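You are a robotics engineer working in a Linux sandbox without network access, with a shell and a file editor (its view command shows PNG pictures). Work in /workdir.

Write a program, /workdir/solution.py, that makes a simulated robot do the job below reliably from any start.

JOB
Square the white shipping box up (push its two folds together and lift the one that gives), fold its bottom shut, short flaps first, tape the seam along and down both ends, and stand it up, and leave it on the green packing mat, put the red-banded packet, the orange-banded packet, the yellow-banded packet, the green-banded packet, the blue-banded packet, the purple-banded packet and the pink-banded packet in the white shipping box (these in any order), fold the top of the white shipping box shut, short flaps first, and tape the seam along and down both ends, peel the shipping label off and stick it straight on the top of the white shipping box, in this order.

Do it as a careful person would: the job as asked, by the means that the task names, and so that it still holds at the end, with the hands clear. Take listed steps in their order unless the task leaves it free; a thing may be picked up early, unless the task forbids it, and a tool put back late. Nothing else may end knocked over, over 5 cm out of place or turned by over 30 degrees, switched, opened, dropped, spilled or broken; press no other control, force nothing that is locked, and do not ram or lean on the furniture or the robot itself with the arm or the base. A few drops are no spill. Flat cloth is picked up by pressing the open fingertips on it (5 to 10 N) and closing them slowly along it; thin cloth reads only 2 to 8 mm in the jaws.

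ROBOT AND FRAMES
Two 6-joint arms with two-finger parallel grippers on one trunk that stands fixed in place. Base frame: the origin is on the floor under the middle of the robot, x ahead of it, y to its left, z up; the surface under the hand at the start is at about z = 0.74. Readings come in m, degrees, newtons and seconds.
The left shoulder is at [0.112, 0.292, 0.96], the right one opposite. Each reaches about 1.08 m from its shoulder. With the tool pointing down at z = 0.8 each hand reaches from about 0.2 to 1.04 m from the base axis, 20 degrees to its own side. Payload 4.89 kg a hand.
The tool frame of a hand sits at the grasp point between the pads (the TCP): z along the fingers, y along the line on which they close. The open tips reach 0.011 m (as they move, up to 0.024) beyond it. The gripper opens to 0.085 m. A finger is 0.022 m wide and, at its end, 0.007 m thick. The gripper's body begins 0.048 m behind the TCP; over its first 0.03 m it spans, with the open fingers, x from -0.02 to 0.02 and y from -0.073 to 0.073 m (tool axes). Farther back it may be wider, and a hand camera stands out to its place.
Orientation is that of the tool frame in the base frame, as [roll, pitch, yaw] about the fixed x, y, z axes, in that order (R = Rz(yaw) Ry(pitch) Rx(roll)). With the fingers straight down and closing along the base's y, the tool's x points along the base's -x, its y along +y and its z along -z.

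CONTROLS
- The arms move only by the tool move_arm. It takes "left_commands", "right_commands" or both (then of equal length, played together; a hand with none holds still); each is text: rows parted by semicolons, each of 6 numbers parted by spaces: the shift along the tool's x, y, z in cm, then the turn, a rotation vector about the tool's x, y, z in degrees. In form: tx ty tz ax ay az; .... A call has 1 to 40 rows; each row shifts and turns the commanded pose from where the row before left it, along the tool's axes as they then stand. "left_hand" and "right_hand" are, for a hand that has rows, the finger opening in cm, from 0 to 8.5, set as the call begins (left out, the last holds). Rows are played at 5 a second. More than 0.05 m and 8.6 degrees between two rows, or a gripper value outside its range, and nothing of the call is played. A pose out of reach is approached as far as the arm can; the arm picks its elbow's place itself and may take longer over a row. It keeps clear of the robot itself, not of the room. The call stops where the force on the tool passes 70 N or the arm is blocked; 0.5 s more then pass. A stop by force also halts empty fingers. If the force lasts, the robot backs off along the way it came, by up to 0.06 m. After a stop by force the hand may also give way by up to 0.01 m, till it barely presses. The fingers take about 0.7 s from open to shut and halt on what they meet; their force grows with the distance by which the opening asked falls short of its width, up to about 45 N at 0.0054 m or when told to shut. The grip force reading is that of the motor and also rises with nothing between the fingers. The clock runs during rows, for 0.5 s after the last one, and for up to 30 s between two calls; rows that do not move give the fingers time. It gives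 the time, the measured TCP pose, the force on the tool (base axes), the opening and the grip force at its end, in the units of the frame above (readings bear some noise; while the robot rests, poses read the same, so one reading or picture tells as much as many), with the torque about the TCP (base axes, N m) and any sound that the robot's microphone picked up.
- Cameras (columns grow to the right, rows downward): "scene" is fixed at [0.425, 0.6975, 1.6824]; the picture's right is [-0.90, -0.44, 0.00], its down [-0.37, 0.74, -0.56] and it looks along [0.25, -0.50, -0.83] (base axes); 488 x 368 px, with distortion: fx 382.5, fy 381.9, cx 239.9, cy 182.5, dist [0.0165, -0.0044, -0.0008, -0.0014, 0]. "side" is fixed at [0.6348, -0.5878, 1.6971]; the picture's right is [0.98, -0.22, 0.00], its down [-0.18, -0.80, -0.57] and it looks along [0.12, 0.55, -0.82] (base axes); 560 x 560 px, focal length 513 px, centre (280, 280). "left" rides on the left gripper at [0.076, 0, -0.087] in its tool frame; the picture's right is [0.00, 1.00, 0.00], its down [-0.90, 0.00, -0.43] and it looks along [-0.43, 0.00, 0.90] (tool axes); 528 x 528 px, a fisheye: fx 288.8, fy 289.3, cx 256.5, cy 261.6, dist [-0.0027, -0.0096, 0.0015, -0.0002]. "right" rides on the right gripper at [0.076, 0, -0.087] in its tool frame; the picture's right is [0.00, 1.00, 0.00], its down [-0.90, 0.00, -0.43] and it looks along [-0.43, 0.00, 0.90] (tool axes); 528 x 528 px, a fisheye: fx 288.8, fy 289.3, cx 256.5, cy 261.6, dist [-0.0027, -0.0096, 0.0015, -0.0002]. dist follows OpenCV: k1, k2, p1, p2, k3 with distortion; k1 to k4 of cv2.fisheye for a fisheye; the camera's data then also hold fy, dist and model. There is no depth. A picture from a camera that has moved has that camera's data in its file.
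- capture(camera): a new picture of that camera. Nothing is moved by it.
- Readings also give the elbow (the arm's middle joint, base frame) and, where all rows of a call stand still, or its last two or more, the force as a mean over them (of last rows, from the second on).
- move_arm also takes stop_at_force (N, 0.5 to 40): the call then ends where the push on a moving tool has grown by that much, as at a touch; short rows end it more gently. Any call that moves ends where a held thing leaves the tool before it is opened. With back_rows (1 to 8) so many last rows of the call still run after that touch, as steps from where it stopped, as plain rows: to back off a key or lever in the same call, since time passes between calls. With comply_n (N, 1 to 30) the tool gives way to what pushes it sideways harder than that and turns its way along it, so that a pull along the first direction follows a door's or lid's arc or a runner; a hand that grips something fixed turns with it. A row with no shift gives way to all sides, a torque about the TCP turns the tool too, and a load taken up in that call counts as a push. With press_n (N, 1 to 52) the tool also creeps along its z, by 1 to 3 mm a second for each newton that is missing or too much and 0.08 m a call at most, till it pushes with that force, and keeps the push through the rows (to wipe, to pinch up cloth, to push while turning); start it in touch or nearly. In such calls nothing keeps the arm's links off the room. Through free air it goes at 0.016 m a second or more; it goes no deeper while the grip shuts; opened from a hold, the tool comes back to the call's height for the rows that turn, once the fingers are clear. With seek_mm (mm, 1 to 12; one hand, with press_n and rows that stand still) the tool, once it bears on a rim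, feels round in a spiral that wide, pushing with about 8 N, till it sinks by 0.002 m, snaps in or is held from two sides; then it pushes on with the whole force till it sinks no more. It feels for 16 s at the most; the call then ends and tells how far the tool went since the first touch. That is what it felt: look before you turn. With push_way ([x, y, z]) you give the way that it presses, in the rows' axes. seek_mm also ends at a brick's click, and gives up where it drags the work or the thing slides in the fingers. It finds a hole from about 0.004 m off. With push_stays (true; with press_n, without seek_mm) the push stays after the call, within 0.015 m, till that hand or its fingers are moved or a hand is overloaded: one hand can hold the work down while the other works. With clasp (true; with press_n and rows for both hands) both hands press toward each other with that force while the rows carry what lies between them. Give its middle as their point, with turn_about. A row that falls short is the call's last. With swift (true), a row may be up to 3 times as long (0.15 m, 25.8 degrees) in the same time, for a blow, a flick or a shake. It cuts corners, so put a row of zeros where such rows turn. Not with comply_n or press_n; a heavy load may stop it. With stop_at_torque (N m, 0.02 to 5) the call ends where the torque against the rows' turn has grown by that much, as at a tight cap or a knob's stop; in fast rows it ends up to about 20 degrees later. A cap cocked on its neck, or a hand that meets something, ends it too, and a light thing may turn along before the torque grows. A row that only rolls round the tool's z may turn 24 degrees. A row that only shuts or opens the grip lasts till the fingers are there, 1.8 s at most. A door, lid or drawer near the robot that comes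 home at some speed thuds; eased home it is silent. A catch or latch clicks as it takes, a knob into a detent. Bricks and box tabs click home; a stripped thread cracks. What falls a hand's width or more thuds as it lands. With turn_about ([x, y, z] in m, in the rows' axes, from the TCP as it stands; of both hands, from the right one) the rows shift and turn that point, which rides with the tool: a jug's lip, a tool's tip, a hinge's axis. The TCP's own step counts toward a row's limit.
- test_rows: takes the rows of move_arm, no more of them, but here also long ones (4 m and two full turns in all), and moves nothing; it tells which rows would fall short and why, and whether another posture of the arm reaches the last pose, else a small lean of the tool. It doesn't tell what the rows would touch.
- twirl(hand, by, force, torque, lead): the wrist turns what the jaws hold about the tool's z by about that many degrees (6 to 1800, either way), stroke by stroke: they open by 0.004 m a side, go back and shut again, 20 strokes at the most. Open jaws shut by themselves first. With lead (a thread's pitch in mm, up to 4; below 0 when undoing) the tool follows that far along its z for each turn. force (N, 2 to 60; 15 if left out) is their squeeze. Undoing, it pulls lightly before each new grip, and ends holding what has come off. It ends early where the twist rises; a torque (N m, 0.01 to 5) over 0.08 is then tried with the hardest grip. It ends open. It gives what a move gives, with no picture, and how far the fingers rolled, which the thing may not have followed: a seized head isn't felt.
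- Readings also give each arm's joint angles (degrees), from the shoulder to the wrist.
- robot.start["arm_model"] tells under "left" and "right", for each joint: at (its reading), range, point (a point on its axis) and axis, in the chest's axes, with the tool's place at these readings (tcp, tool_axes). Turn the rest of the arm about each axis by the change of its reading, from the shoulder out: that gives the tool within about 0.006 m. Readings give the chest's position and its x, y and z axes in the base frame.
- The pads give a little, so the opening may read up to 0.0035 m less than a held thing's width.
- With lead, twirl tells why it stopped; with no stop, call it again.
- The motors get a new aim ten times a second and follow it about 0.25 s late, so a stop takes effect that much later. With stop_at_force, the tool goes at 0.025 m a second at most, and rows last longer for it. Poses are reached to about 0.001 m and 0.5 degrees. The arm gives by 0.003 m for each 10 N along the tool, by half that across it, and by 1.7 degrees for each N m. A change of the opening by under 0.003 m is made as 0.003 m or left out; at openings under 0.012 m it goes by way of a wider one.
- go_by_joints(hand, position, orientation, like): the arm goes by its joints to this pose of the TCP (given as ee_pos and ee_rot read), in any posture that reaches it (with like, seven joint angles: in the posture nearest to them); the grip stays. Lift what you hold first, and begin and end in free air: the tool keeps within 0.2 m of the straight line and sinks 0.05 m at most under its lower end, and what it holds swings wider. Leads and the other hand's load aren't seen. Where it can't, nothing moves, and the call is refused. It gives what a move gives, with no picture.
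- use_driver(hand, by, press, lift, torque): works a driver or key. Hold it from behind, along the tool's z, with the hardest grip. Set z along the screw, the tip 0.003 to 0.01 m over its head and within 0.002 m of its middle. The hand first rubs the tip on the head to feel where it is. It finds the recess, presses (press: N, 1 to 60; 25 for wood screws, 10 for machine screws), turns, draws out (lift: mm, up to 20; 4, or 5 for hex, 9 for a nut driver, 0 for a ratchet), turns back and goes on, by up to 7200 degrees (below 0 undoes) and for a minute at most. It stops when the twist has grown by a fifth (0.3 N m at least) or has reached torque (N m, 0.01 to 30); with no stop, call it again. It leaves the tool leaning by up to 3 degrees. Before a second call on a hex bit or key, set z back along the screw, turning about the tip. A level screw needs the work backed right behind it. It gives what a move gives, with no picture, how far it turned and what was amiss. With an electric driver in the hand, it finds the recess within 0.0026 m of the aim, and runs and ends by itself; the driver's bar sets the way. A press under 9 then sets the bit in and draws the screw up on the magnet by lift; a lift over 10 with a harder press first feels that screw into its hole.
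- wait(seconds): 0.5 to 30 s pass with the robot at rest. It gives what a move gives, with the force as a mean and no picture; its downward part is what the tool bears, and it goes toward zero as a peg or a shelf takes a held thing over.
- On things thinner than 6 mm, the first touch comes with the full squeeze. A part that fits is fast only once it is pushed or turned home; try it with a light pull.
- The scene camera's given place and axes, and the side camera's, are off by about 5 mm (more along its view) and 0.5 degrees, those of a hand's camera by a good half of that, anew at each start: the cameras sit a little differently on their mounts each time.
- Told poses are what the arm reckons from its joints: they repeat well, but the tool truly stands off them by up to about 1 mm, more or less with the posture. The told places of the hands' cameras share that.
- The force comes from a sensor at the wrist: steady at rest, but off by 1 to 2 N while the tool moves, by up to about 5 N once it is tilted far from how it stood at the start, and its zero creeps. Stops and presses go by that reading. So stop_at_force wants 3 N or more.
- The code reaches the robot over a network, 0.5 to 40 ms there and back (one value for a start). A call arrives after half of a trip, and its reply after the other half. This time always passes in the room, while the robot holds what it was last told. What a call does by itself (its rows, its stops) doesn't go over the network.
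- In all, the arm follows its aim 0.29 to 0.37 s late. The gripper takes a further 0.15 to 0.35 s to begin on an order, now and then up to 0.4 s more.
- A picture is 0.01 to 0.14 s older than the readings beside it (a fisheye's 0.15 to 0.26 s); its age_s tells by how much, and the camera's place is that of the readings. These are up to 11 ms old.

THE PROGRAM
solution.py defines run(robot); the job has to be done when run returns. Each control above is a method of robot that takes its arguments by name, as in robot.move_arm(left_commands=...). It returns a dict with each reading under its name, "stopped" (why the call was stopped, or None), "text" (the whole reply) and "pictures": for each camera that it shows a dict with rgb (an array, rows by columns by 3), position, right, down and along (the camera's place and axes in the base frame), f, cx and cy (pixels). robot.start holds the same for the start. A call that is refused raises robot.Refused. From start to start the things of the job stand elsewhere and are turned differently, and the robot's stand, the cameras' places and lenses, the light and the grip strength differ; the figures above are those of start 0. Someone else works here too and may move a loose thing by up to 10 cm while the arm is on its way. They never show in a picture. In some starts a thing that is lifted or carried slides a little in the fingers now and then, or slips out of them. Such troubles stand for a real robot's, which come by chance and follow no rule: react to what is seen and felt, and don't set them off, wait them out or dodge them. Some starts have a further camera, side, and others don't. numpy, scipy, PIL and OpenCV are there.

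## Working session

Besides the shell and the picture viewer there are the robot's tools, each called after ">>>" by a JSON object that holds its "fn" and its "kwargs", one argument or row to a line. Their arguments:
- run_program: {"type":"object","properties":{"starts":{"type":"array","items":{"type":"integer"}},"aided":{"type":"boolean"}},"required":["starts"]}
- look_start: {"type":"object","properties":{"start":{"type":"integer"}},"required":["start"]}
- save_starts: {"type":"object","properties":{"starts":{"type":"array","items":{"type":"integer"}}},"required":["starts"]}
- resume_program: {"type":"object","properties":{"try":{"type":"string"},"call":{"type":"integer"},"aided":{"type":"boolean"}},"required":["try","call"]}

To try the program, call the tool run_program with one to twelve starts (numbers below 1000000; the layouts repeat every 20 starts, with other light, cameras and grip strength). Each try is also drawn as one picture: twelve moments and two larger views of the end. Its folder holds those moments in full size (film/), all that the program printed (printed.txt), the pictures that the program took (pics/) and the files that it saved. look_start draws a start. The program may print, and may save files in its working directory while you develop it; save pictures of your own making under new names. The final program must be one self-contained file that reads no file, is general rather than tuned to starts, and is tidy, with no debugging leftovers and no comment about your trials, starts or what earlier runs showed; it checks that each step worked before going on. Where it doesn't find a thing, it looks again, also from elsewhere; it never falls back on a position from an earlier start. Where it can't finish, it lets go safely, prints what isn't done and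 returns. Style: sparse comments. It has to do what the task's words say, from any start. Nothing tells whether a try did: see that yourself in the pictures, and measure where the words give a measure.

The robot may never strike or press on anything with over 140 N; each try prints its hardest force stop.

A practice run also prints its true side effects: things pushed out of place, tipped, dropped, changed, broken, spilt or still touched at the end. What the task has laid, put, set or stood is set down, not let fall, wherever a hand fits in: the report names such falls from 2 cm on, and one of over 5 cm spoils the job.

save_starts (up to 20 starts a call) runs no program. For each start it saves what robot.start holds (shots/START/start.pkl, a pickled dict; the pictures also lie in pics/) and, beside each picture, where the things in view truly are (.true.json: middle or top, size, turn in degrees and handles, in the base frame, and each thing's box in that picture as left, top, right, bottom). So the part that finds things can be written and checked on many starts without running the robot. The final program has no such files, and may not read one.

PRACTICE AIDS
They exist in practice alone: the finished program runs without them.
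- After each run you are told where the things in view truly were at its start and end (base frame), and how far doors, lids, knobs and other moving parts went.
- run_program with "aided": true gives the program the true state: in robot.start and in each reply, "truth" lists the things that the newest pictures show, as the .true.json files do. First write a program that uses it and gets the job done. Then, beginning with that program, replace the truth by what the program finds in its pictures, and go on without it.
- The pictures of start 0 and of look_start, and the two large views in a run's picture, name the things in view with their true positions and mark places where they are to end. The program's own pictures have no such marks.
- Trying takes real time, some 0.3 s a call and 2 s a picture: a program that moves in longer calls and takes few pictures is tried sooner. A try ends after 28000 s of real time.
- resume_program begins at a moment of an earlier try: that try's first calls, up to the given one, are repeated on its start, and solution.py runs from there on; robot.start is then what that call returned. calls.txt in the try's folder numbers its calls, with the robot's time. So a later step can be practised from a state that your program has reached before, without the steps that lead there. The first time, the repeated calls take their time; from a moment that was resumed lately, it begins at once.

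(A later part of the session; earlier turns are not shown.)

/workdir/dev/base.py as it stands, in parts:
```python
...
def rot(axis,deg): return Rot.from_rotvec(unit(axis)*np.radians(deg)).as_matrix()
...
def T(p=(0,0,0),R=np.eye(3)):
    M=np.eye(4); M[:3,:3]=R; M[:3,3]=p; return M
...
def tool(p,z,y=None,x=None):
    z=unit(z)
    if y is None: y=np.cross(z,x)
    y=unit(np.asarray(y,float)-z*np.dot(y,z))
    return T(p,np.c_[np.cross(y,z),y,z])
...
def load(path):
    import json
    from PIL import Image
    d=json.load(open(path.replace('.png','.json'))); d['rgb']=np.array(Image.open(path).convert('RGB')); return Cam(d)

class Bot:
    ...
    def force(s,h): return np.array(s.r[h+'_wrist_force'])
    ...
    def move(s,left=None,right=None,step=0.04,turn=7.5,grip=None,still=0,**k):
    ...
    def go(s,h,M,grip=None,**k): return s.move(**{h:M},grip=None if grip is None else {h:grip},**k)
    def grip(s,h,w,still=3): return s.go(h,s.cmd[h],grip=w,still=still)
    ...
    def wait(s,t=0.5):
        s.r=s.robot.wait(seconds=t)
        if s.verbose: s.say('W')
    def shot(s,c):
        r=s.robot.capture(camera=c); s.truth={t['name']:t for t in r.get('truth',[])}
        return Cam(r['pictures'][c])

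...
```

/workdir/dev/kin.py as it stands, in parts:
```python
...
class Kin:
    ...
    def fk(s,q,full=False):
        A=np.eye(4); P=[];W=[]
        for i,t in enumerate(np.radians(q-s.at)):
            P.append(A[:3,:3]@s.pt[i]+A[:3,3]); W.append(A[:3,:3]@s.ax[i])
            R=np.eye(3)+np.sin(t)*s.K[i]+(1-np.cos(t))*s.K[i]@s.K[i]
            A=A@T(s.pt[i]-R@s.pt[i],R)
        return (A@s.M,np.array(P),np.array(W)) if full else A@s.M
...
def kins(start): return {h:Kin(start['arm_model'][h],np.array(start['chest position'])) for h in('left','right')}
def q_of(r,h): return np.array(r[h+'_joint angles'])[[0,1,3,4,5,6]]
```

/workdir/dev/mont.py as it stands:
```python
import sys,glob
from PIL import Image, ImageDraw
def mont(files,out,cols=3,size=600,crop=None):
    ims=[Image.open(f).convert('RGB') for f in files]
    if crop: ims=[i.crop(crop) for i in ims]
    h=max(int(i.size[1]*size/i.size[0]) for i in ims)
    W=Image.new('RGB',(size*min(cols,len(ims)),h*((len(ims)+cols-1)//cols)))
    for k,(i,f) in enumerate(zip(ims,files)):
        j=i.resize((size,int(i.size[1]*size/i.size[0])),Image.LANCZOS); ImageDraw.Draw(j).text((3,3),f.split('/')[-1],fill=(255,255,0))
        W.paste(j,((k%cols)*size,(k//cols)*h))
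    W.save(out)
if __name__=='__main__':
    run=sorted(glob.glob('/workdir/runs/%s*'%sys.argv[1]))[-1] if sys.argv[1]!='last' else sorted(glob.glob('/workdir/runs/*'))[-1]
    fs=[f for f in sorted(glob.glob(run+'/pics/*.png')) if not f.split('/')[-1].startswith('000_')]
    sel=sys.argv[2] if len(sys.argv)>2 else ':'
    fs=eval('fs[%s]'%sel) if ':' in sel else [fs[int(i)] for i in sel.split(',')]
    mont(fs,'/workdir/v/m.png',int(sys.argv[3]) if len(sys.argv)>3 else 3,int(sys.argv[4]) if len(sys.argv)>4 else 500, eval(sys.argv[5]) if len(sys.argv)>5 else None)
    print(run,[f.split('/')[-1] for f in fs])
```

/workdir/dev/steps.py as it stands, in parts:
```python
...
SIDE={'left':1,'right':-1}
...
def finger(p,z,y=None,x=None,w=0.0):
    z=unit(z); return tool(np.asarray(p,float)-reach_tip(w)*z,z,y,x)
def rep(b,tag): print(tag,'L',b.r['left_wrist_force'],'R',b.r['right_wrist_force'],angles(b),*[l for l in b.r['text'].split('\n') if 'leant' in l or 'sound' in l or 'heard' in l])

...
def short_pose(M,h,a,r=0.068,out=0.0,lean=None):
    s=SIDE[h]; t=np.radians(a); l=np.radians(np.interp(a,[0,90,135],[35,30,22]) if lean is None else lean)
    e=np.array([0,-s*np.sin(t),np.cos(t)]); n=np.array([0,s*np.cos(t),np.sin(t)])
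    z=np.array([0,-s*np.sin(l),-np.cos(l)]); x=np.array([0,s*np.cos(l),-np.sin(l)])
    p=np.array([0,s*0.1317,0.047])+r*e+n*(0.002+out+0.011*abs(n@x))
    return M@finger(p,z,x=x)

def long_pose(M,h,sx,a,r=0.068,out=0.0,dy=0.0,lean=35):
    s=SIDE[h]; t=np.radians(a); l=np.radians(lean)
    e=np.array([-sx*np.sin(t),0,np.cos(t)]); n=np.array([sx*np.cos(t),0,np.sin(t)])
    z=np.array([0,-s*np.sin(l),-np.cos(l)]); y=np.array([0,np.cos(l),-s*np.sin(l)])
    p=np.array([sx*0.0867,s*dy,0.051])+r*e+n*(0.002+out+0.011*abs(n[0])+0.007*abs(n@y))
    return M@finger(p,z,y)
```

>>> {"fn": "resume_program", "kwargs": {
  "try": "016_start0",
  "call": 32,
  "aided": true
}}

```text
start 0: the program ran to its end; ended at 130 s after 20 calls; force stops 12, the hardest at 102 N; side effects: none; picture: runs/017_start0/film.png
truly, at the start (base frame, m): white shipping box middle [0.74, 0.135, 0.742], turned -90.0 degrees; green packing mat top [0.748, 0.05, 0.74], turned 90.0 degrees; red-banded packet middle [0.609, 0.363, 0.75], turned -157.0 degrees; white shipping box inside top [0.695, 0.135, 0.828], turned -90.0 degrees; orange-banded packet middle [0.72, 0.345, 0.75], turned -92.0 degrees; yellow-banded packet middle [0.846, 0.328, 0.75], turned 8.0 degrees; green-banded packet middle [0.919, 0.456, 0.75], turned 60.0 degrees; blue-banded packet middle [0.605, 0.477, 0.75], turned -121.0 degrees; purple-banded packet middle [0.745, 0.571, 0.75], turned -177.0 degrees; pink-banded packet middle [0.802, 0.459, 0.75], turned -40.0 degrees; shipping label middle [0.798, -0.415, 0.815], turned -90.0 degrees; white shipping box back bottom flap middle [0.646, -0.035, 0.752], turned to 0.0 degrees (shut 90.0, open 0.0); white shipping box right bottom flap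 middle [0.65, -0.08, 0.745], turned to -0.0 degrees (shut 90.0, open 0.0); white shipping box front bottom flap middle [0.646, 0.135, 0.742], turned to 0.0 degrees (shut 90.0, open 0.0); white shipping box back wall middle [0.74, -0.035, 0.752], turned to 178.0 degrees (shut 90.0, open 0.0); white shipping box right wall middle [0.74, -0.08, 0.745], turned to 2.0 degrees (shut 90.0, open 0.0)
truly, at the end (base frame, m): white shipping box middle [0.653, -0.019, 0.876], turned -47.0 degrees; red-banded packet middle [0.609, 0.363, 0.75], turned -157.0 degrees; white shipping box inside top [0.716, 0.04, 0.921], turned -47.0 degrees; orange-banded packet middle [0.719, 0.348, 0.75], turned -92.0 degrees; yellow-banded packet middle [0.846, 0.328, 0.75], turned 8.0 degrees; green-banded packet middle [0.919, 0.456, 0.75], turned 60.0 degrees; blue-banded packet middle [0.605, 0.477, 0.75], turned -121.0 degrees; purple-banded packet middle [0.745, 0.571, 0.75], turned -177.0 degrees; pink-banded packet middle [0.802, 0.459, 0.75], turned -40.0 degrees; shipping label middle [0.798, -0.415, 0.815], turned -90.0 degrees; white shipping box front bottom flap middle [0.655, -0.017, 0.97], turned to 4.9 degrees (shut 90.0, open 0.0); white shipping box back bottom flap middle [0.777, 0.098, 0.97], turned to 4.4 degrees (shut 90.0, open 0.0); white shipping box left bottom flap middle [0.654, 0.106, 0.934], turned to 75.5 degrees (shut 90.0, open 0.0); white shipping box right bottom flap middle [0.778, -0.025, 0.933], turned to 76.2 degrees (shut 90.0, open 0.0); white shipping box back wall middle [0.779, 0.1, 0.876], turned to 90.1 degrees (shut 90.0, open 0.0); white shipping box left wall middle [0.626, 0.136, 0.876], turned to 89.9 degrees (shut 90.0, open 0.0)
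truly, parts that move: white shipping box back bottom flap turns from 90 (shut) to 0 (open) degrees: 0 at the start, 0 to 17.2 on the way, 4.4 at the end; white shipping box right bottom flap turns from 90 (shut) to 0 (open) degrees: -0 at the start, -0 to 128.5 on the way, 76.2 at the end; white shipping box front bottom flap turns from 90 (shut) to 0 (open) degrees: 0 at the start, 0 to 17.2 on the way, 4.9 at the end; white shipping box back wall turns from 90 (shut) to 0 (open) degrees: 178 at the start, 90.1 to 178 on the way, 90.1 at the end; white shipping box right wall turns from 90 (shut) to 0 (open) degrees: 2 at the start, 2 to 89.9 on the way, 89.9 at the end; white shipping box left bottom flap turns from 90 (shut) to 0 (open) degrees: 127.2 at the start, 75.5 to 127.4 on the way, 75.5 at the end; white shipping box left wall turns from 90 (shut) to 0 (open) degrees: 89 at the start, 88.6 to 89.9 on the way, 89.9 at the end
.2, -4.2, 4.4] BBFk=11 BWk=90 FBF=11 LBF=78 LW=90 RBF=78 RW=90 box [0.595, 0.036, 0.876] -90.0 89 STOP stopped in row 2 (right hand): the force on the tool passed 
70 L [9.7, 3.8, 0.5] R [-9.2, -4.7, 3.3] BBFk=12 BWk=90 FBF=12 LBF=78 LW=90 RBF=78 RW=90 box [0.596, 0.032, 0.876] -84.0 90 STOP stopped in row 5 (right hand): the force on the tool passed 
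80 L [7.7, 3.7, -0.8] R [-7.0, -4.3, 5.0] BBFk=12 BWk=90 FBF=12 LBF=78 LW=90 RBF=78 RW=90 box [0.596, 0.03, 0.876] -82.0 90 STOP stopped in row 5 (right hand): the force on the tool passed 
90 L [8.1, 4.3, 0.3] R [-6.8, -6.2, 5.7] BBFk=12 BWk=90 FBF=12 LBF=78 LW=90 RBF=78 RW=90 box [0.597, 0.027, 0.876] -78.0 90 STOP stopped in row 5 (right hand): the force on the tool passed 
94 L [8.7, 5.4, -0.4] R [-7.6, -6.1, 7.2] BBFk=13 BWk=90 FBF=13 LBF=79 LW=90 RBF=79 RW=90 box [0.598, 0.026, 0.876] -77.0 90 STOP stopped in row 5 (right hand): the force on the tool passed 
98 L [8.1, 2.4, -0.7] R [-6.5, -5.8, 5.6] BBFk=13 BWk=90 FBF=13 LBF=79 LW=90 RBF=79 RW=90 box [0.598, 0.028, 0.876] -78.0 90 STOP stopped in row 5 (right hand): the force on the tool passed 
held L [7.1, 3.4, -1.4] R [-6.3, -5.1, 4.9] BBFk=13 BWk=90 FBF=13 LBF=80 LW=90 RBF=80 RW=90 box [0.598, 0.029, 0.876] -78.0 90
90 L [9.6, 5.8, 2.2] R [-8.2, -4.5, 2.4] BBFk=14 BWk=90 FBF=14 LBF=80 LW=90 RBF=80 RW=90 box [0.599, 0.03, 0.877] -76.0 90 STOP stopped in row 3 (right hand): the force on the tool passed 
80 L [16.6, 16.6, -1.2] R [-16.2, -22.2, 18.1] BBFk=15 BWk=90 FBF=15 LBF=80 RBF=80 RW=90 box [0.623, 0.001, 0.873] -60.0 90 STOP stopped in row 3 (right hand): the force on the tool passed 
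70 L [8.5, 2.1, -0.3] R [-5.6, -5.4, 6.0] BBFk=15 BWk=90 FBF=15 LBF=80 LW=90 RBF=80 RW=90 box [0.6, 0.021, 0.876] -71.0 90 STOP stopped in row 3 (right hand): the force on the tool passed 
60 L [7.9, 5.7, -0.2] R [-7.7, -7.9, 5.8] BBFk=16 BWk=90 FBF=16 LBF=81 LW=90 RBF=81 RW=90 box [0.605, 0.015, 0.876] -67.0 90 STOP stopped in row 3 (right hand): the force on the tool passed 
50 L [8.1, 2.7, -0.4] R [-7.1, -5.3, 5.9] BBFk=16 BWk=90 FBF=16 LBF=81 LW=90 RBF=81 RW=90 box [0.603, 0.015, 0.876] -68.0 90 STOP stopped in row 3 (left hand): the force on the tool passed i
40 L [9.1, 2.7, -3.1] R [-9.4, -3.4, 3.4] BBFk=17 BWk=90 FBF=17 LBF=82 LW=90 RBF=82 RW=90 box [0.6, 0.024, 0.876] -78.0 90 STOP stopped in row 4 (left hand): the force on the tool passed i
up L [0.3, 1.1, -2.7] R [-0.3, -2.0, 1.9] BBFk=4 BWk=90 FBF=5 LBF=76 LW=90 RBF=76 box [0.653, -0.019, 0.876] -47.0 90
```

```bash
cd /workdir; head -5 runs/017_start0/printed.txt | cut -c1-220; python3 dev/mont.py last 0:1 1 700 "(100,60,400,360)"
```

```text
over L [0.9, 1.5, -2.6] R [0.4, -2.8, 1.5] BWk=91 LBF=76 LW=89 RBF=77 RW=89 box [0.595, 0.033, 0.876] -90.0 90
beside L [1.2, 1.3, -2.0] R [-0.5, -2.0, 2.8] BWk=91 LBF=76 LW=89 RBF=77 RW=89 box [0.595, 0.033, 0.876] -90.0 90
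10 L [5.8, 1.1, -2.7] R [-4.9, -2.2, 2.1] BBFk=8 BWk=91 FBF=8 LBF=77 LW=89 RBF=77 RW=89 box [0.595, 0.034, 0.877] -91.0 90
30 L [66.8, 2.1, -1.7] R [-65.0, -7.3, 14.3] BBFk=12 BWk=90 FBF=12 LBF=77 LW=90 RBF=78 RW=90 box [0.596, 0.037, 0.876] -91.0 89
50 L [8.6, 1.9, -2.8] R [-7.2, -4.2, 4.4] BBFk=11 BWk=90 FBF=11 LBF=78 LW=90 RBF=78 RW=90 box [0.595, 0.036, 0.876] -90.0 89 STOP stopped in row 2 (right hand): the force on the tool passed 
/workdir/runs/017_start0 ['060_side.png']
```

View /workdir/v/m.png

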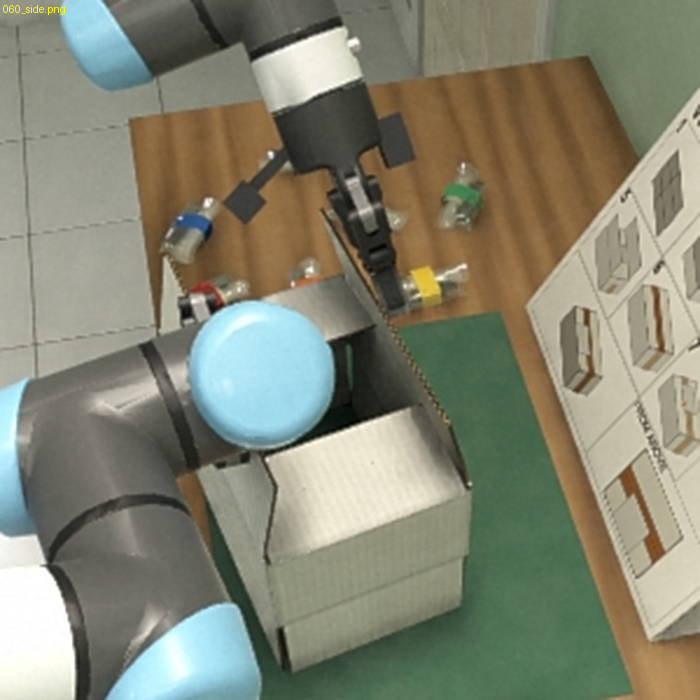

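```bash
cd /workdir
cat > solution.py <<'E'
import sys; sys.path.insert(0,'/workdir/dev')
from steps import *
def run(robot):
    b=Bot(robot); b.verbose=False
    M=T([0.682,0.033,0.877])
    for a in (134,137,140,144):
        b.move(**{h:short_pose(M,h,a) for h in SIDE},still=2); rep(b,a)
        if b.force('left')[2]>8: break
    top=a
    for t in (10,20,30):
        b.move(**{h:[short_pose(M,h,v) for v in (100,120,top)] for h in SIDE}) if t>10 else None
        b.wait(t); rep(b,'held')
        b.move(**{h:[short_pose(M,h,v) for v in (120,100,70)] for h in SIDE},still=3); rep(b,'rest')
E
```

```text
(no output)
```

>>> {"fn": "resume_program", "kwargs": {
  "try": "015_start0",
  "call": 22,
  "aided": true
}}

```text
start 0: the program ran to its end; ended at 141 s after 12 calls; force stops 0; side effects: none; picture: runs/018_start0/film.png
truly, at the start (base frame, m): white shipping box middle [0.74, 0.135, 0.742], turned -90.0 degrees; green packing mat top [0.748, 0.05, 0.74], turned 90.0 degrees; red-banded packet middle [0.609, 0.363, 0.75], turned -157.0 degrees; white shipping box inside top [0.695, 0.135, 0.828], turned -90.0 degrees; orange-banded packet middle [0.72, 0.345, 0.75], turned -92.0 degrees; yellow-banded packet middle [0.846, 0.328, 0.75], turned 8.0 degrees; green-banded packet middle [0.919, 0.456, 0.75], turned 60.0 degrees; blue-banded packet middle [0.605, 0.477, 0.75], turned -121.0 degrees; purple-banded packet middle [0.745, 0.571, 0.75], turned -177.0 degrees; pink-banded packet middle [0.802, 0.459, 0.75], turned -40.0 degrees; shipping label middle [0.798, -0.415, 0.815], turned -90.0 degrees; white shipping box back bottom flap middle [0.646, -0.035, 0.752], turned to 0.0 degrees (shut 90.0, open 0.0); white shipping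 box right bottom flap middle [0.65, -0.08, 0.745], turned to -0.0 degrees (shut 90.0, open 0.0); white shipping box front bottom flap middle [0.646, 0.135, 0.742], turned to 0.0 degrees (shut 90.0, open 0.0); white shipping box back wall middle [0.74, -0.035, 0.752], turned to 178.0 degrees (shut 90.0, open 0.0); white shipping box right wall middle [0.74, -0.08, 0.745], turned to 2.0 degrees (shut 90.0, open 0.0)
truly, at the end (base frame, m): white shipping box middle [0.596, 0.035, 0.876], turned -90.0 degrees; red-banded packet middle [0.609, 0.363, 0.75], turned -157.0 degrees; orange-banded packet middle [0.719, 0.348, 0.75], turned -92.0 degrees; yellow-banded packet middle [0.846, 0.328, 0.75], turned 8.0 degrees; green-banded packet middle [0.919, 0.456, 0.75], turned 60.0 degrees; blue-banded packet middle [0.605, 0.477, 0.75], turned -121.0 degrees; purple-banded packet middle [0.745, 0.571, 0.75], turned -177.0 degrees; pink-banded packet middle [0.802, 0.459, 0.75], turned -40.0 degrees; shipping label middle [0.798, -0.415, 0.815], turned -90.0 degrees; white shipping box right bottom flap middle [0.683, -0.056, 0.925], turned to 87.6 degrees (shut 90.0, open 0.0); white shipping box left bottom flap middle [0.682, 0.121, 0.924], turned to 88.4 degrees (shut 90.0, open 0.0); white shipping box left wall middle [0.683, 0.165, 0.876], turned to 88.8 degrees (shut 90.0, open 0.0); white shipping box right wall middle [0.682, -0.099, 0.876], turned to 88.8 degrees (shut 90.0, open 0.0); white shipping box front bottom flap middle [0.596, 0.035, 0.97], turned to 0.0 degrees (shut 90.0, open 0.0); white shipping box back bottom flap middle [0.769, 0.031, 0.97], turned to 0.0 degrees (shut 90.0, open 0.0); white shipping box back wall middle [0.769, 0.031, 0.876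], turned to 91.2 degrees (shut 90.0, open 0.0)
truly, parts that move: white shipping box back bottom flap turns from 90 (shut) to 0 (open) degrees: 0 at the start, 0 to 0 on the way, 0 at the end; white shipping box right bottom flap turns from 90 (shut) to 0 (open) degrees: -0 at the start, -0 to 144 on the way, 87.6 at the end; white shipping box front bottom flap turns from 90 (shut) to 0 (open) degrees: 0 at the start, 0 to 0 on the way, 0 at the end; white shipping box back wall turns from 90 (shut) to 0 (open) degrees: 178 at the start, 91 to 178 on the way, 91.2 at the end; white shipping box right wall turns from 90 (shut) to 0 (open) degrees: 2 at the start, 2 to 89 on the way, 88.8 at the end; white shipping box left bottom flap turns from 90 (shut) to 0 (open) degrees: 127.2 at the start, 88 to 145 on the way, 88.4 at the end; white shipping box left wall turns from 90 (shut) to 0 (open) degrees: 89 at the start, 88.8 to 89 on the way, 88.8 at the end; white shipping box left top flap turns from 90 (shut) to 0 (open) degrees: 0 at the start, 0 to 0 on the way, 0 at the end
134 L [-0.7, -2.4, 0.3] R [-0.1, -1.2, 4.8] BWk=91 LBF=134 LW=89 RBF=132 RW=89 box [0.596, 0.034, 0.876] -90.0 90
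137 L [0.7, -0.9, 1.3] R [-1.6, 1.4, 3.7] BWk=91 LBF=137 LW=89 RBF=136 RW=89 box [0.596, 0.034, 0.876] -90.0 90
140 L [0.8, -1.1, 1.2] R [0.1, -0.6, 3.4] BWk=91 LBF=140 LW=89 RBF=140 RW=89 box [0.596, 0.034, 0.876] -90.0 90
144 L [0.5, -1.3, 1.8] R [-0.1, -0.1, 3.5] BWk=91 LBF=145 LW=89 RBF=144 RW=89 box [0.596, 0.034, 0.876] -90.0 90
held L [0.5, -0.8, 1.0] R [0.3, -0.2, 3.5] BWk=91 LBF=145 LW=89 RBF=144 RW=89 box [0.596, 0.034, 0.876] -90.0 90
rest L [0.9, 1.3, -1.7] R [-0.4, -1.8, 1.3] BWk=91 LBF=88 LW=89 RBF=87 RW=89 box [0.596, 0.034, 0.876] -90.0 90
held L [-0.3, -0.5, 0.8] R [0.6, 0.0, 3.7] BWk=91 LBF=144 LW=89 RBF=144 RW=89 box [0.595, 0.034, 0.876] -90.0 90
rest L [0.9, 1.1, -2.1] R [0.3, -1.8, 1.4] BWk=91 LBF=88 LW=89 RBF=88 RW=89 box [0.595, 0.034, 0.876] -90.0 90
held L [-0.1, -0.4, 0.9] R [0.6, -0.1, 3.2] BWk=91 LBF=145 LW=89 RBF=144 RW=89 box [0.595, 0.034, 0.876] -90.0 90
rest L [1.4, 1.1, -2.5] R [0.3, -2.2, 1.8] BWk=91 LBF=88 LW=89 RBF=88 RW=89 box [0.596, 0.035, 0.876] -90.0 90
```

```bash
cd /workdir; tail -2 runs/018_start0/calls.txt
cat > solution.py <<'E'
import sys; sys.path.insert(0,'/workdir/dev')
from steps import *
def run(robot):
    b=Bot(robot); b.verbose=False
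    M=T([0.682,0.034,0.877])
    b.move(**{h:T([0,SIDE[h]*0.05,0.12])@b.cmd[h] for h in SIDE}); rep(b,'up')
    sx={'left':1,'right':-1}
    def P(a,out=0.0,up=0):
        return {h:T([0,0,up])@long_pose(M,h,sx[h],a,out=out,dy=np.interp(a,[0,35,80],[0,0,0.04])) for h in SIDE}
    b.move(**P(0,0.03,0.08))
    b.move(**P(0,0.02))
    cur=0
    for a in (10,30,50,70,80,90,94,98):
        W=[P(v) for v in np.linspace(cur,a,4)[1:]]
        b.move(**{h:[w[h] for w in W] for h in SIDE},still=2,step=0.01); rep(b,a); cur=a
        if max(np.linalg.norm(b.force(h)) for h in SIDE)>25: break
    b.shot('side')
    b.wait(12); rep(b,'held')
    for a in (90,80,60,40):
        b.move(**P(a),still=2); rep(b,a)
    b.move(**{h:T([0,SIDE[h]*0.05,0.1])@b.cmd[h] for h in SIDE}); rep(b,'up')
    b.shot('side')
E
```

```text
33 139.1 s wait
34 141.0 s move_arm
```

>>> {"fn": "resume_program", "kwargs": {
  "try": "018_start0",
  "call": 34,
  "aided": true
}}

```text
start 0: the program ran to its end; ended at 181 s after 19 calls; force stops 0; side effects: none; picture: runs/019_start0/film.png
truly, at the start (base frame, m): white shipping box middle [0.74, 0.135, 0.742], turned -90.0 degrees; green packing mat top [0.748, 0.05, 0.74], turned 90.0 degrees; red-banded packet middle [0.609, 0.363, 0.75], turned -157.0 degrees; white shipping box inside top [0.695, 0.135, 0.828], turned -90.0 degrees; orange-banded packet middle [0.72, 0.345, 0.75], turned -92.0 degrees; yellow-banded packet middle [0.846, 0.328, 0.75], turned 8.0 degrees; green-banded packet middle [0.919, 0.456, 0.75], turned 60.0 degrees; blue-banded packet middle [0.605, 0.477, 0.75], turned -121.0 degrees; purple-banded packet middle [0.745, 0.571, 0.75], turned -177.0 degrees; pink-banded packet middle [0.802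, 0.459, 0.75], turned -40.0 degrees; shipping label middle [0.798, -0.415, 0.815], turned -90.0 degrees; white shipping box back bottom flap middle [0.646, -0.035, 0.752], turned to 0.0 degrees (shut 90.0, open 0.0); white shipping box right bottom flap middle [0.65, -0.08, 0.745], turned to -0.0 degrees (shut 90.0, open 0.0); white shipping box front bottom flap middle [0.646, 0.135, 0.742], turned to 0.0 degrees (shut 90.0, open 0.0); white shipping box back wall middle [0.74, -0.035, 0.752], turned to 178.0 degrees (shut 90.0, open 0.0); white shipping box right wall middle [0.74, -0.08, 0.745], turned to 2.0 degrees (shut 90.0, open 0.0)
truly, at the end (base frame, m): white shipping box middle [0.592, 0.022, 0.876], turned -81.0 degrees; red-banded packet middle [0.609, 0.363, 0.75], turned -157.0 degrees; white shipping box inside top [0.677, 0.035, 0.921], turned -81.0 degrees; orange-banded packet middle [0.719, 0.348, 0.75], turned -92.0 degrees; yellow-banded packet middle [0.846, 0.328, 0.75], turned 8.0 degrees; green-banded packet middle [0.919, 0.456, 0.75], turned 60.0 degrees; blue-banded packet middle [0.605, 0.477, 0.75], turned -121.0 degrees; purple-banded packet middle [0.745, 0.571, 0.75], turned -177.0 degrees; pink-banded packet middle [0.802, 0.459, 0.75], turned -40.0 degrees; shipping label middle [0.798, -0.415, 0.815], turned -90.0 degrees; white shipping box back bottom flap middle [0.73, 0.039, 0.953], turned to 53.3 degrees (shut 90.0, open 0.0); white shipping box front bottom flap middle [0.626, 0.027, 0.953], turned to 53.4 degrees (shut 90.0, open 0.0); white shipping box right bottom flap middle [0.692, -0.055, 0.924], turned to 88.5 degrees (shut 90.0, open 0.0); white shipping box left bottom flap middle [0.663, 0.121, 0.924], turned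 to 88.5 degrees (shut 90.0, open 0.0); white shipping box back wall middle [0.764, 0.044, 0.876], turned to 91.3 degrees (shut 90.0, open 0.0); white shipping box right wall middle [0.698, -0.097, 0.876], turned to 88.7 degrees (shut 90.0, open 0.0)
truly, parts that move: white shipping box back bottom flap turns from 90 (shut) to 0 (open) degrees: 0 at the start, 0 to 90.3 on the way, 53.3 at the end; white shipping box right bottom flap turns from 90 (shut) to 0 (open) degrees: -0 at the start, -0 to 144 on the way, 88.5 at the end; white shipping box front bottom flap turns from 90 (shut) to 0 (open) degrees: 0 at the start, 0 to 90.3 on the way, 53.4 at the end; white shipping box back wall turns from 90 (shut) to 0 (open) degrees: 178 at the start, 87.9 to 178 on the way, 91.3 at the end; white shipping box right wall turns from 90 (shut) to 0 (open) degrees: 2 at the start, 2 to 92.1 on the way, 88.7 at the end; white shipping box left bottom flap turns from 90 (shut) to 0 (open) degrees: 127.2 at the start, 88 to 145 on the way, 88.5 at the end; white shipping box left wall turns from 90 (shut) to 0 (open) degrees: 89 at the start, 87.8 to 92.1 on the way, 88.7 at the end; white shipping box left top flap turns from 90 (shut) to 0 (open) degrees: 0 at the start, 0 to 0 on the way, 0 at the end
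up L [1.0, 1.0, -2.5] R [0.1, -1.7, 1.9] BWk=91 LBF=88 LW=89 RBF=88 RW=89 box [0.596, 0.035, 0.876] -90.0 90
10 L [5.5, 1.9, -2.2] R [-4.4, -1.9, 2.5] BBFk=8 BWk=92 FBF=8 LBF=88 LW=88 RBF=88 RW=88 box [0.595, 0.035, 0.877] -89.0 90
30 L [7.6, 1.2, -3.1] R [-7.3, -2.1, 2.5] BBFk=25 BWk=92 FBF=28 LBF=88 LW=88 RBF=88 RW=88 box [0.594, 0.034, 0.876] -89.0 90
50 L [5.6, -1.5, 1.3] R [-4.3, 0.2, 5.2] BBFk=42 BWk=88 FBF=47 LBF=89 LW=92 RBF=89 RW=92 box [0.592, 0.018, 0.876] -82.0 90
70 L [3.9, -1.0, 1.4] R [-2.2, 0.1, 6.5] BBFk=62 BWk=88 FBF=66 LBF=89 LW=92 RBF=89 RW=92 box [0.592, 0.018, 0.876] -82.0 90
80 L [2.2, -1.2, 2.1] R [-1.9, 0.8, 6.9] BBFk=74 BWk=88 FBF=75 LBF=89 LW=92 RBF=89 RW=92 box [0.592, 0.018, 0.876] -82.0 90
90 L [1.5, -1.1, 2.5] R [-0.9, 1.2, 7.0] BBFk=84 BWk=88 FBF=85 LBF=90 LW=92 RBF=90 RW=92 box [0.592, 0.018, 0.876] -82.0 90
94 L [2.0, -0.6, 2.7] R [-1.8, -0.1, 6.7] BBFk=88 BWk=88 FBF=88 LBF=90 LW=92 RBF=90 RW=92 box [0.592, 0.018, 0.876] -82.0 90
98 L [1.6, 1.0, 5.5] R [-2.4, -0.2, 10.3] BBFk=90 BWk=88 FBF=90 LBF=90 LW=92 RBF=90 RW=92 box [0.592, 0.018, 0.876] -82.0 90
held L [1.7, 1.2, 5.5] R [-2.3, -0.4, 10.3] BBFk=90 BWk=88 FBF=90 LBF=90 LW=92 RBF=90 RW=92 box [0.592, 0.018, 0.876] -82.0 90
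90 L [1.4, 1.1, 0.6] R [0.8, -1.6, 4.3] BBFk=86 BWk=88 FBF=87 LBF=90 LW=92 RBF=90 RW=92 box [0.592, 0.018, 0.876] -82.0 90
80 L [2.0, 1.4, -0.8] R [-1.1, -2.3, 3.4] BBFk=75 BWk=88 FBF=77 LBF=89 LW=92 RBF=89 RW=92 box [0.592, 0.018, 0.876] -82.0 90
60 L [1.0, 1.6, -1.9] R [-0.9, -2.9, 2.1] BBFk=54 BWk=91 FBF=58 LBF=89 LW=89 RBF=88 RW=89 box [0.592, 0.022, 0.876] -81.0 90
40 L [1.2, 1.4, -2.2] R [-0.1, -2.2, 1.8] BBFk=53 BWk=91 FBF=53 LBF=88 LW=89 RBF=88 RW=89 box [0.592, 0.022, 0.876] -81.0 90
up L [1.8, 1.2, -1.7] R [0.1, -1.8, 2.1] BBFk=53 BWk=91 FBF=53 LBF=88 LW=89 RBF=88 RW=89 box [0.592, 0.022, 0.876] -81.0 90
```

```bash
cd /workdir
python3 - <<'E'
import pickle,sys,numpy as np
sys.path.insert(0,'dev')
from steps import *
np.set_printoptions(precision=3,suppress=True,linewidth=200)
s=pickle.load(open('shots/0/start.pkl','rb'))
K=kins(s)
for h in K:
    q=q_of(s,h); A,P,W=K[h].fk(q,True); print(h,q,A[:3,3],s[h+'_ee_pos'],s[h+'_elbow']); print(np.c_[P,W]); print(K[h].lim.T)
import json
for i in range(20):
    s=pickle.load(open('shots/%d/start.pkl'%i,'rb'))
    th={}
    for c in s['pictures']:
        for t in json.load(open('shots/%d/pics/000_%s.true.json'%(i,c)))['things']: th[t['name']]=t
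    g=[k for k in th if 'gun' in k]
    print(i,'mat',th['green packing mat']['top'][:2],'box',th['white shipping box']['centre'][:2],th['white shipping box']['yaw'],'lab',th.get('shipping label',{}).get('centre'),th.get('shipping label',{}).get('yaw'),[ (th[k].get('centre'),th[k].get('yaw')) for k in g],list(s['pictures']),np.round(s['chest position'],3))
E
```

```text
left [-22.3 -13.8 122.2 108.4  90.  -22.2] [0.454 0.437 1.007] [0.4539, 0.4363, 1.0071] [-0.0308, 0.3749, 1.373]
[[ 0.06   0.42   0.96   0.     0.    -1.   ]
 [ 0.113  0.292  0.96  -0.38   0.925  0.   ]
 [-0.031  0.375  1.373 -0.38   0.925 -0.   ]
 [ 0.313  0.516  1.249  0.38  -0.925  0.   ]
 [ 0.361  0.399  1.249  0.925  0.38   0.   ]
 [ 0.454  0.437  1.149 -0.    -0.     1.   ]]
[[-170.  -95.    2.  -66. -170. -175.]
 [ 170.  112.  164.  273.  170.  175.]]
right [28.  20.6 77.  97.7 90.  28. ] [ 0.561 -0.002  1.064] [0.5611, -0.0025, 1.0635] [0.1889, -0.3439, 1.3579]
[[ 0.06  -0.42   0.96   0.     0.     1.   ]
 [-0.005 -0.298  0.96  -0.469  0.883  0.   ]
 [ 0.189 -0.344  1.358 -0.469  0.883  0.   ]
 [ 0.532 -0.161  1.306  0.469 -0.883  0.   ]
 [ 0.472 -0.049  1.306 -0.883 -0.469 -0.002]
 [ 0.561 -0.002  1.206  0.002  0.001 -1.   ]]
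[[-170.  -95.    2.  -66. -170. -175.]
 [ 170.  112.  164.  273.  170.  175.]]
0 mat [0.748, 0.05] box [0.74, 0.135] -90.0 lab [0.798, -0.415, 0.815] -90.0 [] ['scene', 'right', 'left', 'side'] [0.   0.   0.96]
1 mat [0.698, 0.05] box [0.629, 0.098] -75.0 lab [0.692, -0.428, 0.815] -106.0 [] ['scene', 'right', 'left', 'side'] [-0.   -0.    0.96]
2 mat [0.748, -0.05] box [0.697, 0.025] -94.0 lab [0.813, -0.52, 0.815] -120.0 [] ['scene', 'right', 'left', 'side'] [0.   0.   0.96]
3 mat [0.698, 0.0] box [0.693, 0.085] -88.0 lab [0.855, -0.45, 0.815] -89.0 [] ['scene', 'right', 'left', 'side'] [0.   0.   0.96]
4 mat [0.798, 0.0] box [0.79, 0.085] -90.0 lab [0.848, -0.465, 0.815] -90.0 [] ['scene', 'right', 'left', 'side'] [-0.   -0.    0.96]
5 mat [0.698, 0.0] box [0.72, 0.095] -81.0 lab [0.698, -0.454, 0.815] -97.0 [] ['scene', 'right', 'left', 'side'] [ 0.   -0.    0.96]
6 mat [0.798, -0.05] box [0.784, -0.014] -73.0 lab [0.864, -0.536, 0.815] -119.0 [] ['scene', 'right', 'left', 'side'] [-0.   -0.    0.96]
7 mat [0.848, 0.05] box [0.84, 0.135] -90.0 lab [0.898, -0.415, 0.815] -90.0 [] ['scene', 'right', 'left', 'side'] [-0.    0.    0.96]
8 mat [0.698, -0.1] box [0.675, -0.026] -88.0 lab [0.629, -0.594, 0.815] -89.0 [] ['scene', 'right', 'left', 'side'] [ 0.   -0.    0.96]
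9 mat [0.698, 0.05] box [0.69, 0.135] -90.0 lab [0.748, -0.415, 0.815] -90.0 [] ['scene', 'right', 'left', 'side'] [-0.   -0.    0.96]
10 mat [0.698, 0.0] box [0.619, 0.08] -70.0 lab [0.728, -0.491, 0.815] -82.0 [] ['scene', 'right', 'left', 'side'] [ 0.   -0.    0.96]
11 mat [0.748, 0.0] box [0.691, 0.095] -87.0 lab [0.83, -0.463, 0.815] -119.0 [] ['scene', 'right', 'left', 'side'] [0.   0.   0.96]
12 mat [0.748, 0.05] box [0.74, 0.135] -90.0 lab [0.798, -0.415, 0.815] -90.0 [] ['scene', 'right', 'left', 'side'] [ 0.   -0.    0.96]
13 mat [0.748, -0.05] box [0.74, 0.035] -90.0 lab [0.798, -0.515, 0.815] -90.0 [] ['scene', 'right', 'left', 'side'] [-0.   -0.    0.96]
14 mat [0.798, 0.0] box [0.723, 0.077] -78.0 lab [0.97, -0.459, 0.815] -97.0 [] ['scene', 'right', 'left', 'side'] [ 0.   -0.    0.96]
15 mat [0.748, 0.0] box [0.681, 0.081] -92.0 lab [0.78, -0.482, 0.815] -69.0 [([0.726, -0.288, 0.769], -3.0)] ['scene', 'right', 'left', 'side'] [0.   0.   0.96]
16 mat [0.798, 0.05] box [0.79, 0.135] -90.0 lab [0.848, -0.415, 0.815] -90.0 [] ['scene', 'right', 'left', 'side'] [ 0.   -0.    0.96]
17 mat [0.748, -0.1] box [0.674, -0.003] -86.0 lab [0.821, -0.577, 0.815] -126.0 [] ['scene', 'right', 'left', 'side'] [-0.    0.    0.96]
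18 mat [0.698, 0.1] box [0.628, 0.161] -77.0 lab [0.669, -0.412, 0.815] -119.0 [] ['scene', 'right', 'left', 'side'] [-0.   -0.    0.96]
19 mat [0.798, -0.05] box [0.735, 0.046] -93.0 lab [0.838, -0.566, 0.815] -89.0 [] ['scene', 'right', 'left', 'side'] [ 0.   -0.    0.96]
```

```bash
cd /workdir; cat runs/013_start0/solution.py; ls v; ls runs/013_start0/pics runs/012_start0/pics | tr '\n' ' '
```

```text
import sys; sys.path.insert(0,'/workdir/dev')
from base import *
from kin import *
ROLLER=np.array([0.2325,-0.0355,0])
def run(robot):
    b=Bot(robot); b.verbose=False
    def rep(tag): print(tag,'F',np.round(b.force('right')-f0,1),'M',b.r['right_torque'],b.r['right_gripper_width'],angles(b),*[l for l in b.r['text'].split('\n') if 'sound' in l or 'heard' in l])
    f0=0
    b.go('left',tool([0.5,0.42,1.0],-Z,Y),grip=0)
    GUN=T([0.67,-0.277,0.769],rot(Z,-0))
    HOLD=tool([0.035,0,0],-Z,-Y)
    G=GUN@HOLD@T(R=rot(Z,-9))
    b.go('right',tool([0.70,-0.277,0.9],-Z,rot(Z,-90)@Y),grip=0.05)
    b.go('right',T([0,0,0.13])@G); print(b.r['right_joint angles'])
    b.go('right',G); b.grip('right',0,still=6)
    b.go('right',T([0,0,0.15])@G,still=3); print([t for t in b.r['truth'] if 'gun' in t['name']])
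    def gun(p,phi):
        R=np.c_[-Z,-Y,-X]@rot(Z,-phi)
        return T(np.array(p)-R@ROLLER,R)@HOLD
    b.go('right',tool([0.62,-0.25,1.1],-Z,rot(Z,-90)@Y))
    b.go('right',tool([0.62,-0.25,1.1],rot(Y,45)@X,Y))
    b.go('right',gun([0.74,-0.12,0.85],0)); print(b.r['right_joint angles'])
    b.go('left',looking([0.70,0.16,0.93],[0.74,-0.1,0.77],[-1,0,0]))
    b.go('right',gun([0.74,-0.12,0.775],0),still=3); f0=b.force('right'); b.shot('left')
    for z in(0.767,0.764,0.762):
        b.go('right',gun([0.74,-0.12,z],0),still=3); rep(z)
    for y in(-0.11,-0.09,-0.05):
        b.go('right',gun([0.74,y,z],0),step=0.005); rep(y)
    b.shot('side')
    b.go('right',gun([0.74,y,z+0.04],0),step=0.005); rep('lift')
    b.shot('side'); b.shot('left')
    print(b.r['text'][-300:]); print([t for t in b.r['truth'] if 'packet' not in t['name'] and 'white' not in t['name']])
a.png
m.png
scenes0.png
scenes1.png
side0.png
runs/012_start0/pics: 031_side.json 031_side.png 050_side.json 050_side.png  runs/013_start0/pics: 000_left.json 000_left.png 000_right.json 000_right.png 000_scene.json 000_scene.png 000_side.json 000_side.png 016_left.json 016_left.png 025_side.json 025_side.png 027_side.json 027_side.png 028_left.json 028_left.png 
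```

```bash
cd /workdir; tail -1 runs/019_start0/calls.txt; cat runs/013_start0/printed.txt | head -4 | cut -c1-400
cat >> dev/steps.py <<'E'

ROLLER=np.array([0.2325,-0.0355,0]); RR=0.012
def gun_at(M,y,z,lean):
    """roller centre at box (0,y,z), travel +y, handle leaning by lean deg toward +y"""
    R=rot(X,-lean)@np.c_[-Z,-Y,-X]
    return M@T(np.array([0,y,z])-R@ROLLER,R)
def hold_pose(M,y,z,lean=30,w=0.085):
    l=np.radians(lean); d=np.array([0,-np.sin(l),-np.cos(l)])
    return M@finger([0,y,z+0.011*np.sin(l)],d,y=X,w=w)
def extra(b): return [{k:v for k,v in t.items() if k!='box'} for t in b.r.get('truth',[]) if 'packet' not in t['name'] and 'white' not in t['name'] and 'mat' not in t['name'] and 'label' not in t['name']]
E
cat > solution.py <<'E'
import sys; sys.path.insert(0,'/workdir/dev')
from steps import *
def run(robot):
    b=Bot(robot); b.verbose=False
    M=T([0.678,0.035,0.877],rot(Z,9))
    hp=lambda y,z: hold_pose(M,y,z)@T(R=rot(Z,0))
    b.go('left',hp(0.10,0.16),grip=0.085); print(b.r['left_joint angles'])
    GUN=T([0.67,-0.277,0.769])
    HOLD=tool([0.035,0,0],-Z,-Y)
    G=GUN@HOLD@T(R=rot(Z,-9))
    b.go('right',tool([0.62,-0.29,1.0],-Z,rot(Z,-90)@Y),grip=0.05)
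    b.go('right',T([0,0,0.2])@G); print(b.r['right_joint angles'])
    b.go('right',G); b.grip('right',0,still=6)
    b.go('right',T([0,-0.03,0.28])@G,still=3); print(extra(b))
    b.go('right',tool([0.62,-0.3,1.1],-Z,rot(Z,-90)@Y))
    b.go('right',tool([0.62,-0.3,1.1],rot(Y,45)@X,Y))
    b.go('right',gun_at(M,-0.19,0.0,-20)@HOLD); print(b.r['right_joint angles'])
    for z in (0.075,0.06,0.054,0.051,0.049):
        b.go('left',hp(0.10,z),step=0.01,still=2); rep(b,z)
    b.shot('side')
E
```

```text
53 181.4 s capture
[0.9, 28.8, 0.0, 90.3, 119.1, 90.0, 171.9]
[{'name': 'blue tape gun', 'centre': [0.759, -0.25, 0.919], 'size': [0.307, 0.125, 0.058], 'yaw': 9.0, 'tilt': 0, 'foot_top_z': [0.89, 0.948], 'handles': [[0.669, -0.282, 0.919]]}]
[16.1, 41.4, 0.0, 105.8, 236.9, 106.3, 0.1]
0.767 F [-0.6  0.  -0.4] M [0.05, 0.05, -0.02] 0.022 BWk=178 LW=2 box [0.74, 0.135, 0.742] -90.0 0
```

>>> {"fn": "resume_program", "kwargs": {
  "try": "019_start0",
  "call": 53,
  "aided": true
}}

```text
start 0: the program ran to its end; ended at 215 s after 15 calls; force stops 0; side effects: parcel back bottom is still touched; parcel front bottom is still touched; pc gun is still touched; picture: runs/020_start0/film.png
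truly, at the start (base frame, m): white shipping box middle [0.74, 0.135, 0.742], turned -90.0 degrees; green packing mat top [0.748, 0.05, 0.74], turned 90.0 degrees; red-banded packet middle [0.609, 0.363, 0.75], turned -157.0 degrees; white shipping box inside top [0.695, 0.135, 0.828], turned -90.0 degrees; orange-banded packet middle [0.72, 0.345, 0.75], turned -92.0 degrees; yellow-banded packet middle [0.846, 0.328, 0.75], turned 8.0 degrees; green-banded packet middle [0.919, 0.456, 0.75], turned 60.0 degrees; blue-banded packet middle [0.605, 0.477, 0.75], turned -121.0 degrees; purple-banded packet middle [0.745, 0.571, 0.75], turned -177.0 degrees; pink-banded packet middle [0.802, 0.459, 0.75], turned -40.0 degrees; shipping label middle [0.798, -0.415, 0.815], turned -90.0 degrees; white shipping box back bottom flap middle [0.646, -0.035, 0.752], turned to 0.0 degrees (shut 90.0, open 0.0); white shipping box right bottom flap middle [0.65, -0.08, 0.745], turned to -0.0 degrees (shut 90.0, open 0.0); white shipping box front bottom flap middle [0.646, 0.135, 0.742], turned to 0.0 degrees (shut 90.0, open 0.0); white shipping box back wall middle [0.74, -0.035, 0.752], turned to 178.0 degrees (shut 90.0, open 0.0); white shipping box right wall middle [0.74, -0.08, 0.745], turned to 2.0 degrees (shut 90.0, open 0.0)
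truly, at the end (base frame, m): white shipping box middle [0.592, 0.022, 0.877], turned -81.0 degrees; red-banded packet middle [0.609, 0.363, 0.75], turned -157.0 degrees; white shipping box inside top [0.677, 0.036, 0.921], turned -81.0 degrees; orange-banded packet middle [0.719, 0.348, 0.75], turned -92.0 degrees; yellow-banded packet middle [0.846, 0.328, 0.75], turned 8.0 degrees; green-banded packet middle [0.919, 0.456, 0.75], turned 60.0 degrees; blue-banded packet middle [0.605, 0.477, 0.75], turned -121.0 degrees; purple-banded packet middle [0.745, 0.571, 0.75], turned -177.0 degrees; pink-banded packet middle [0.802, 0.459, 0.75], turned -40.0 degrees; shipping label middle [0.798, -0.415, 0.815], turned -90.0 degrees; white shipping box left bottom flap middle [0.663, 0.121, 0.924], turned to 89.6 degrees (shut 90.0, open 0.0); white shipping box left wall middle [0.658, 0.164, 0.876], turned to 88.6 degrees (shut 90.0, open 0.0); blue tape gun middle [0.727, -0.248, 0.991], turned 91.0 degrees; white shipping box front bottom flap middle [0.634, 0.029, 0.93], turned to 86.3 degrees (shut 90.0, open 0.0); white shipping box back bottom flap middle [0.721, 0.038, 0.931], turned to 85.8 degrees (shut 90.0, open 0.0); white shipping box back wall middle [0.764, 0.045, 0.877], turned to 91.4 degrees (shut 90.0, open 0.0)
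truly, parts that move: white shipping box back bottom flap turns from 90 (shut) to 0 (open) degrees: 0 at the start, 0 to 90.3 on the way, 85.8 at the end; white shipping box right bottom flap turns from 90 (shut) to 0 (open) degrees: -0 at the start, -0 to 90 on the way, 88.5 at the end; white shipping box front bottom flap turns from 90 (shut) to 0 (open) degrees: 0 at the start, 0 to 90.3 on the way, 86.3 at the end; white shipping box back wall turns from 90 (shut) to 0 (open) degrees: 178 at the start, 87.9 to 178 on the way, 91.4 at the end; white shipping box right wall turns from 90 (shut) to 0 (open) degrees: 2 at the start, 2 to 92.1 on the way, 88.7 at the end; white shipping box left bottom flap turns from 90 (shut) to 0 (open) degrees: 88.4 at the start, 88.3 to 90 on the way, 89.6 at the end; white shipping box left wall turns from 90 (shut) to 0 (open) degrees: 88.8 at the start, 87.8 to 88.8 on the way, 88.6 at the end; white shipping box right top flap turns from 90 (shut) to 0 (open) degrees: -0 at the start, -0 to -0 on the way, -0 at the end
[2.7, 15.9, 0.0, 91.7, 114.5, 60.7, -76.5]
[0.8, 24.9, 0.0, 85.1, 110.2, 90.1, 171.9]
[{'name': 'blue tape gun', 'centre': [0.758, -0.28, 1.05], 'size': [0.307, 0.125, 0.058], 'yaw': 9.0, 'tilt': 0, 'foot_top_z': [1.021, 1.079], 'handles': [[0.668, -0.312, 1.05]]}]
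[-0.4, 36.2, 0.0, 117.6, 243.8, 80.9, 19.9]
0.075 L [1.6, 1.2, 3.1] R [0.1, -0.5, -3.5] BBFk=59 BWk=91 FBF=60 LBF=89 LW=89 box [0.591, 0.022, 0.876] -81.0 90
0.06 L [1.7, -0.6, 6.2] R [0.3, -0.6, -3.5] BBFk=74 BWk=91 FBF=75 LBF=89 LW=89 box [0.592, 0.022, 0.877] -81.0 90
0.054 L [1.6, -1.2, 7.4] R [-0.1, -0.6, -3.5] BBFk=80 BWk=91 FBF=81 LBF=89 LW=89 box [0.592, 0.022, 0.877] -81.0 90
0.051 L [1.2, -0.7, 8.3] R [0.1, -0.5, -3.8] BBFk=83 BWk=91 FBF=84 LBF=90 LW=89 box [0.592, 0.022, 0.877] -81.0 90
0.049 L [1.0, -0.5, 9.4] R [0.0, -0.5, -3.6] BBFk=86 BWk=91 FBF=86 LBF=90 LW=89 box [0.592, 0.022, 0.877] -81.0 90
```

```bash
cd /workdir; tail -1 runs/020_start0/calls.txt; python3 dev/mont.py last 0:1 1 800 "(80,100,460,480)"
```

```text
68 215.4 s capture
/workdir/runs/020_start0 ['073_side.png']
```

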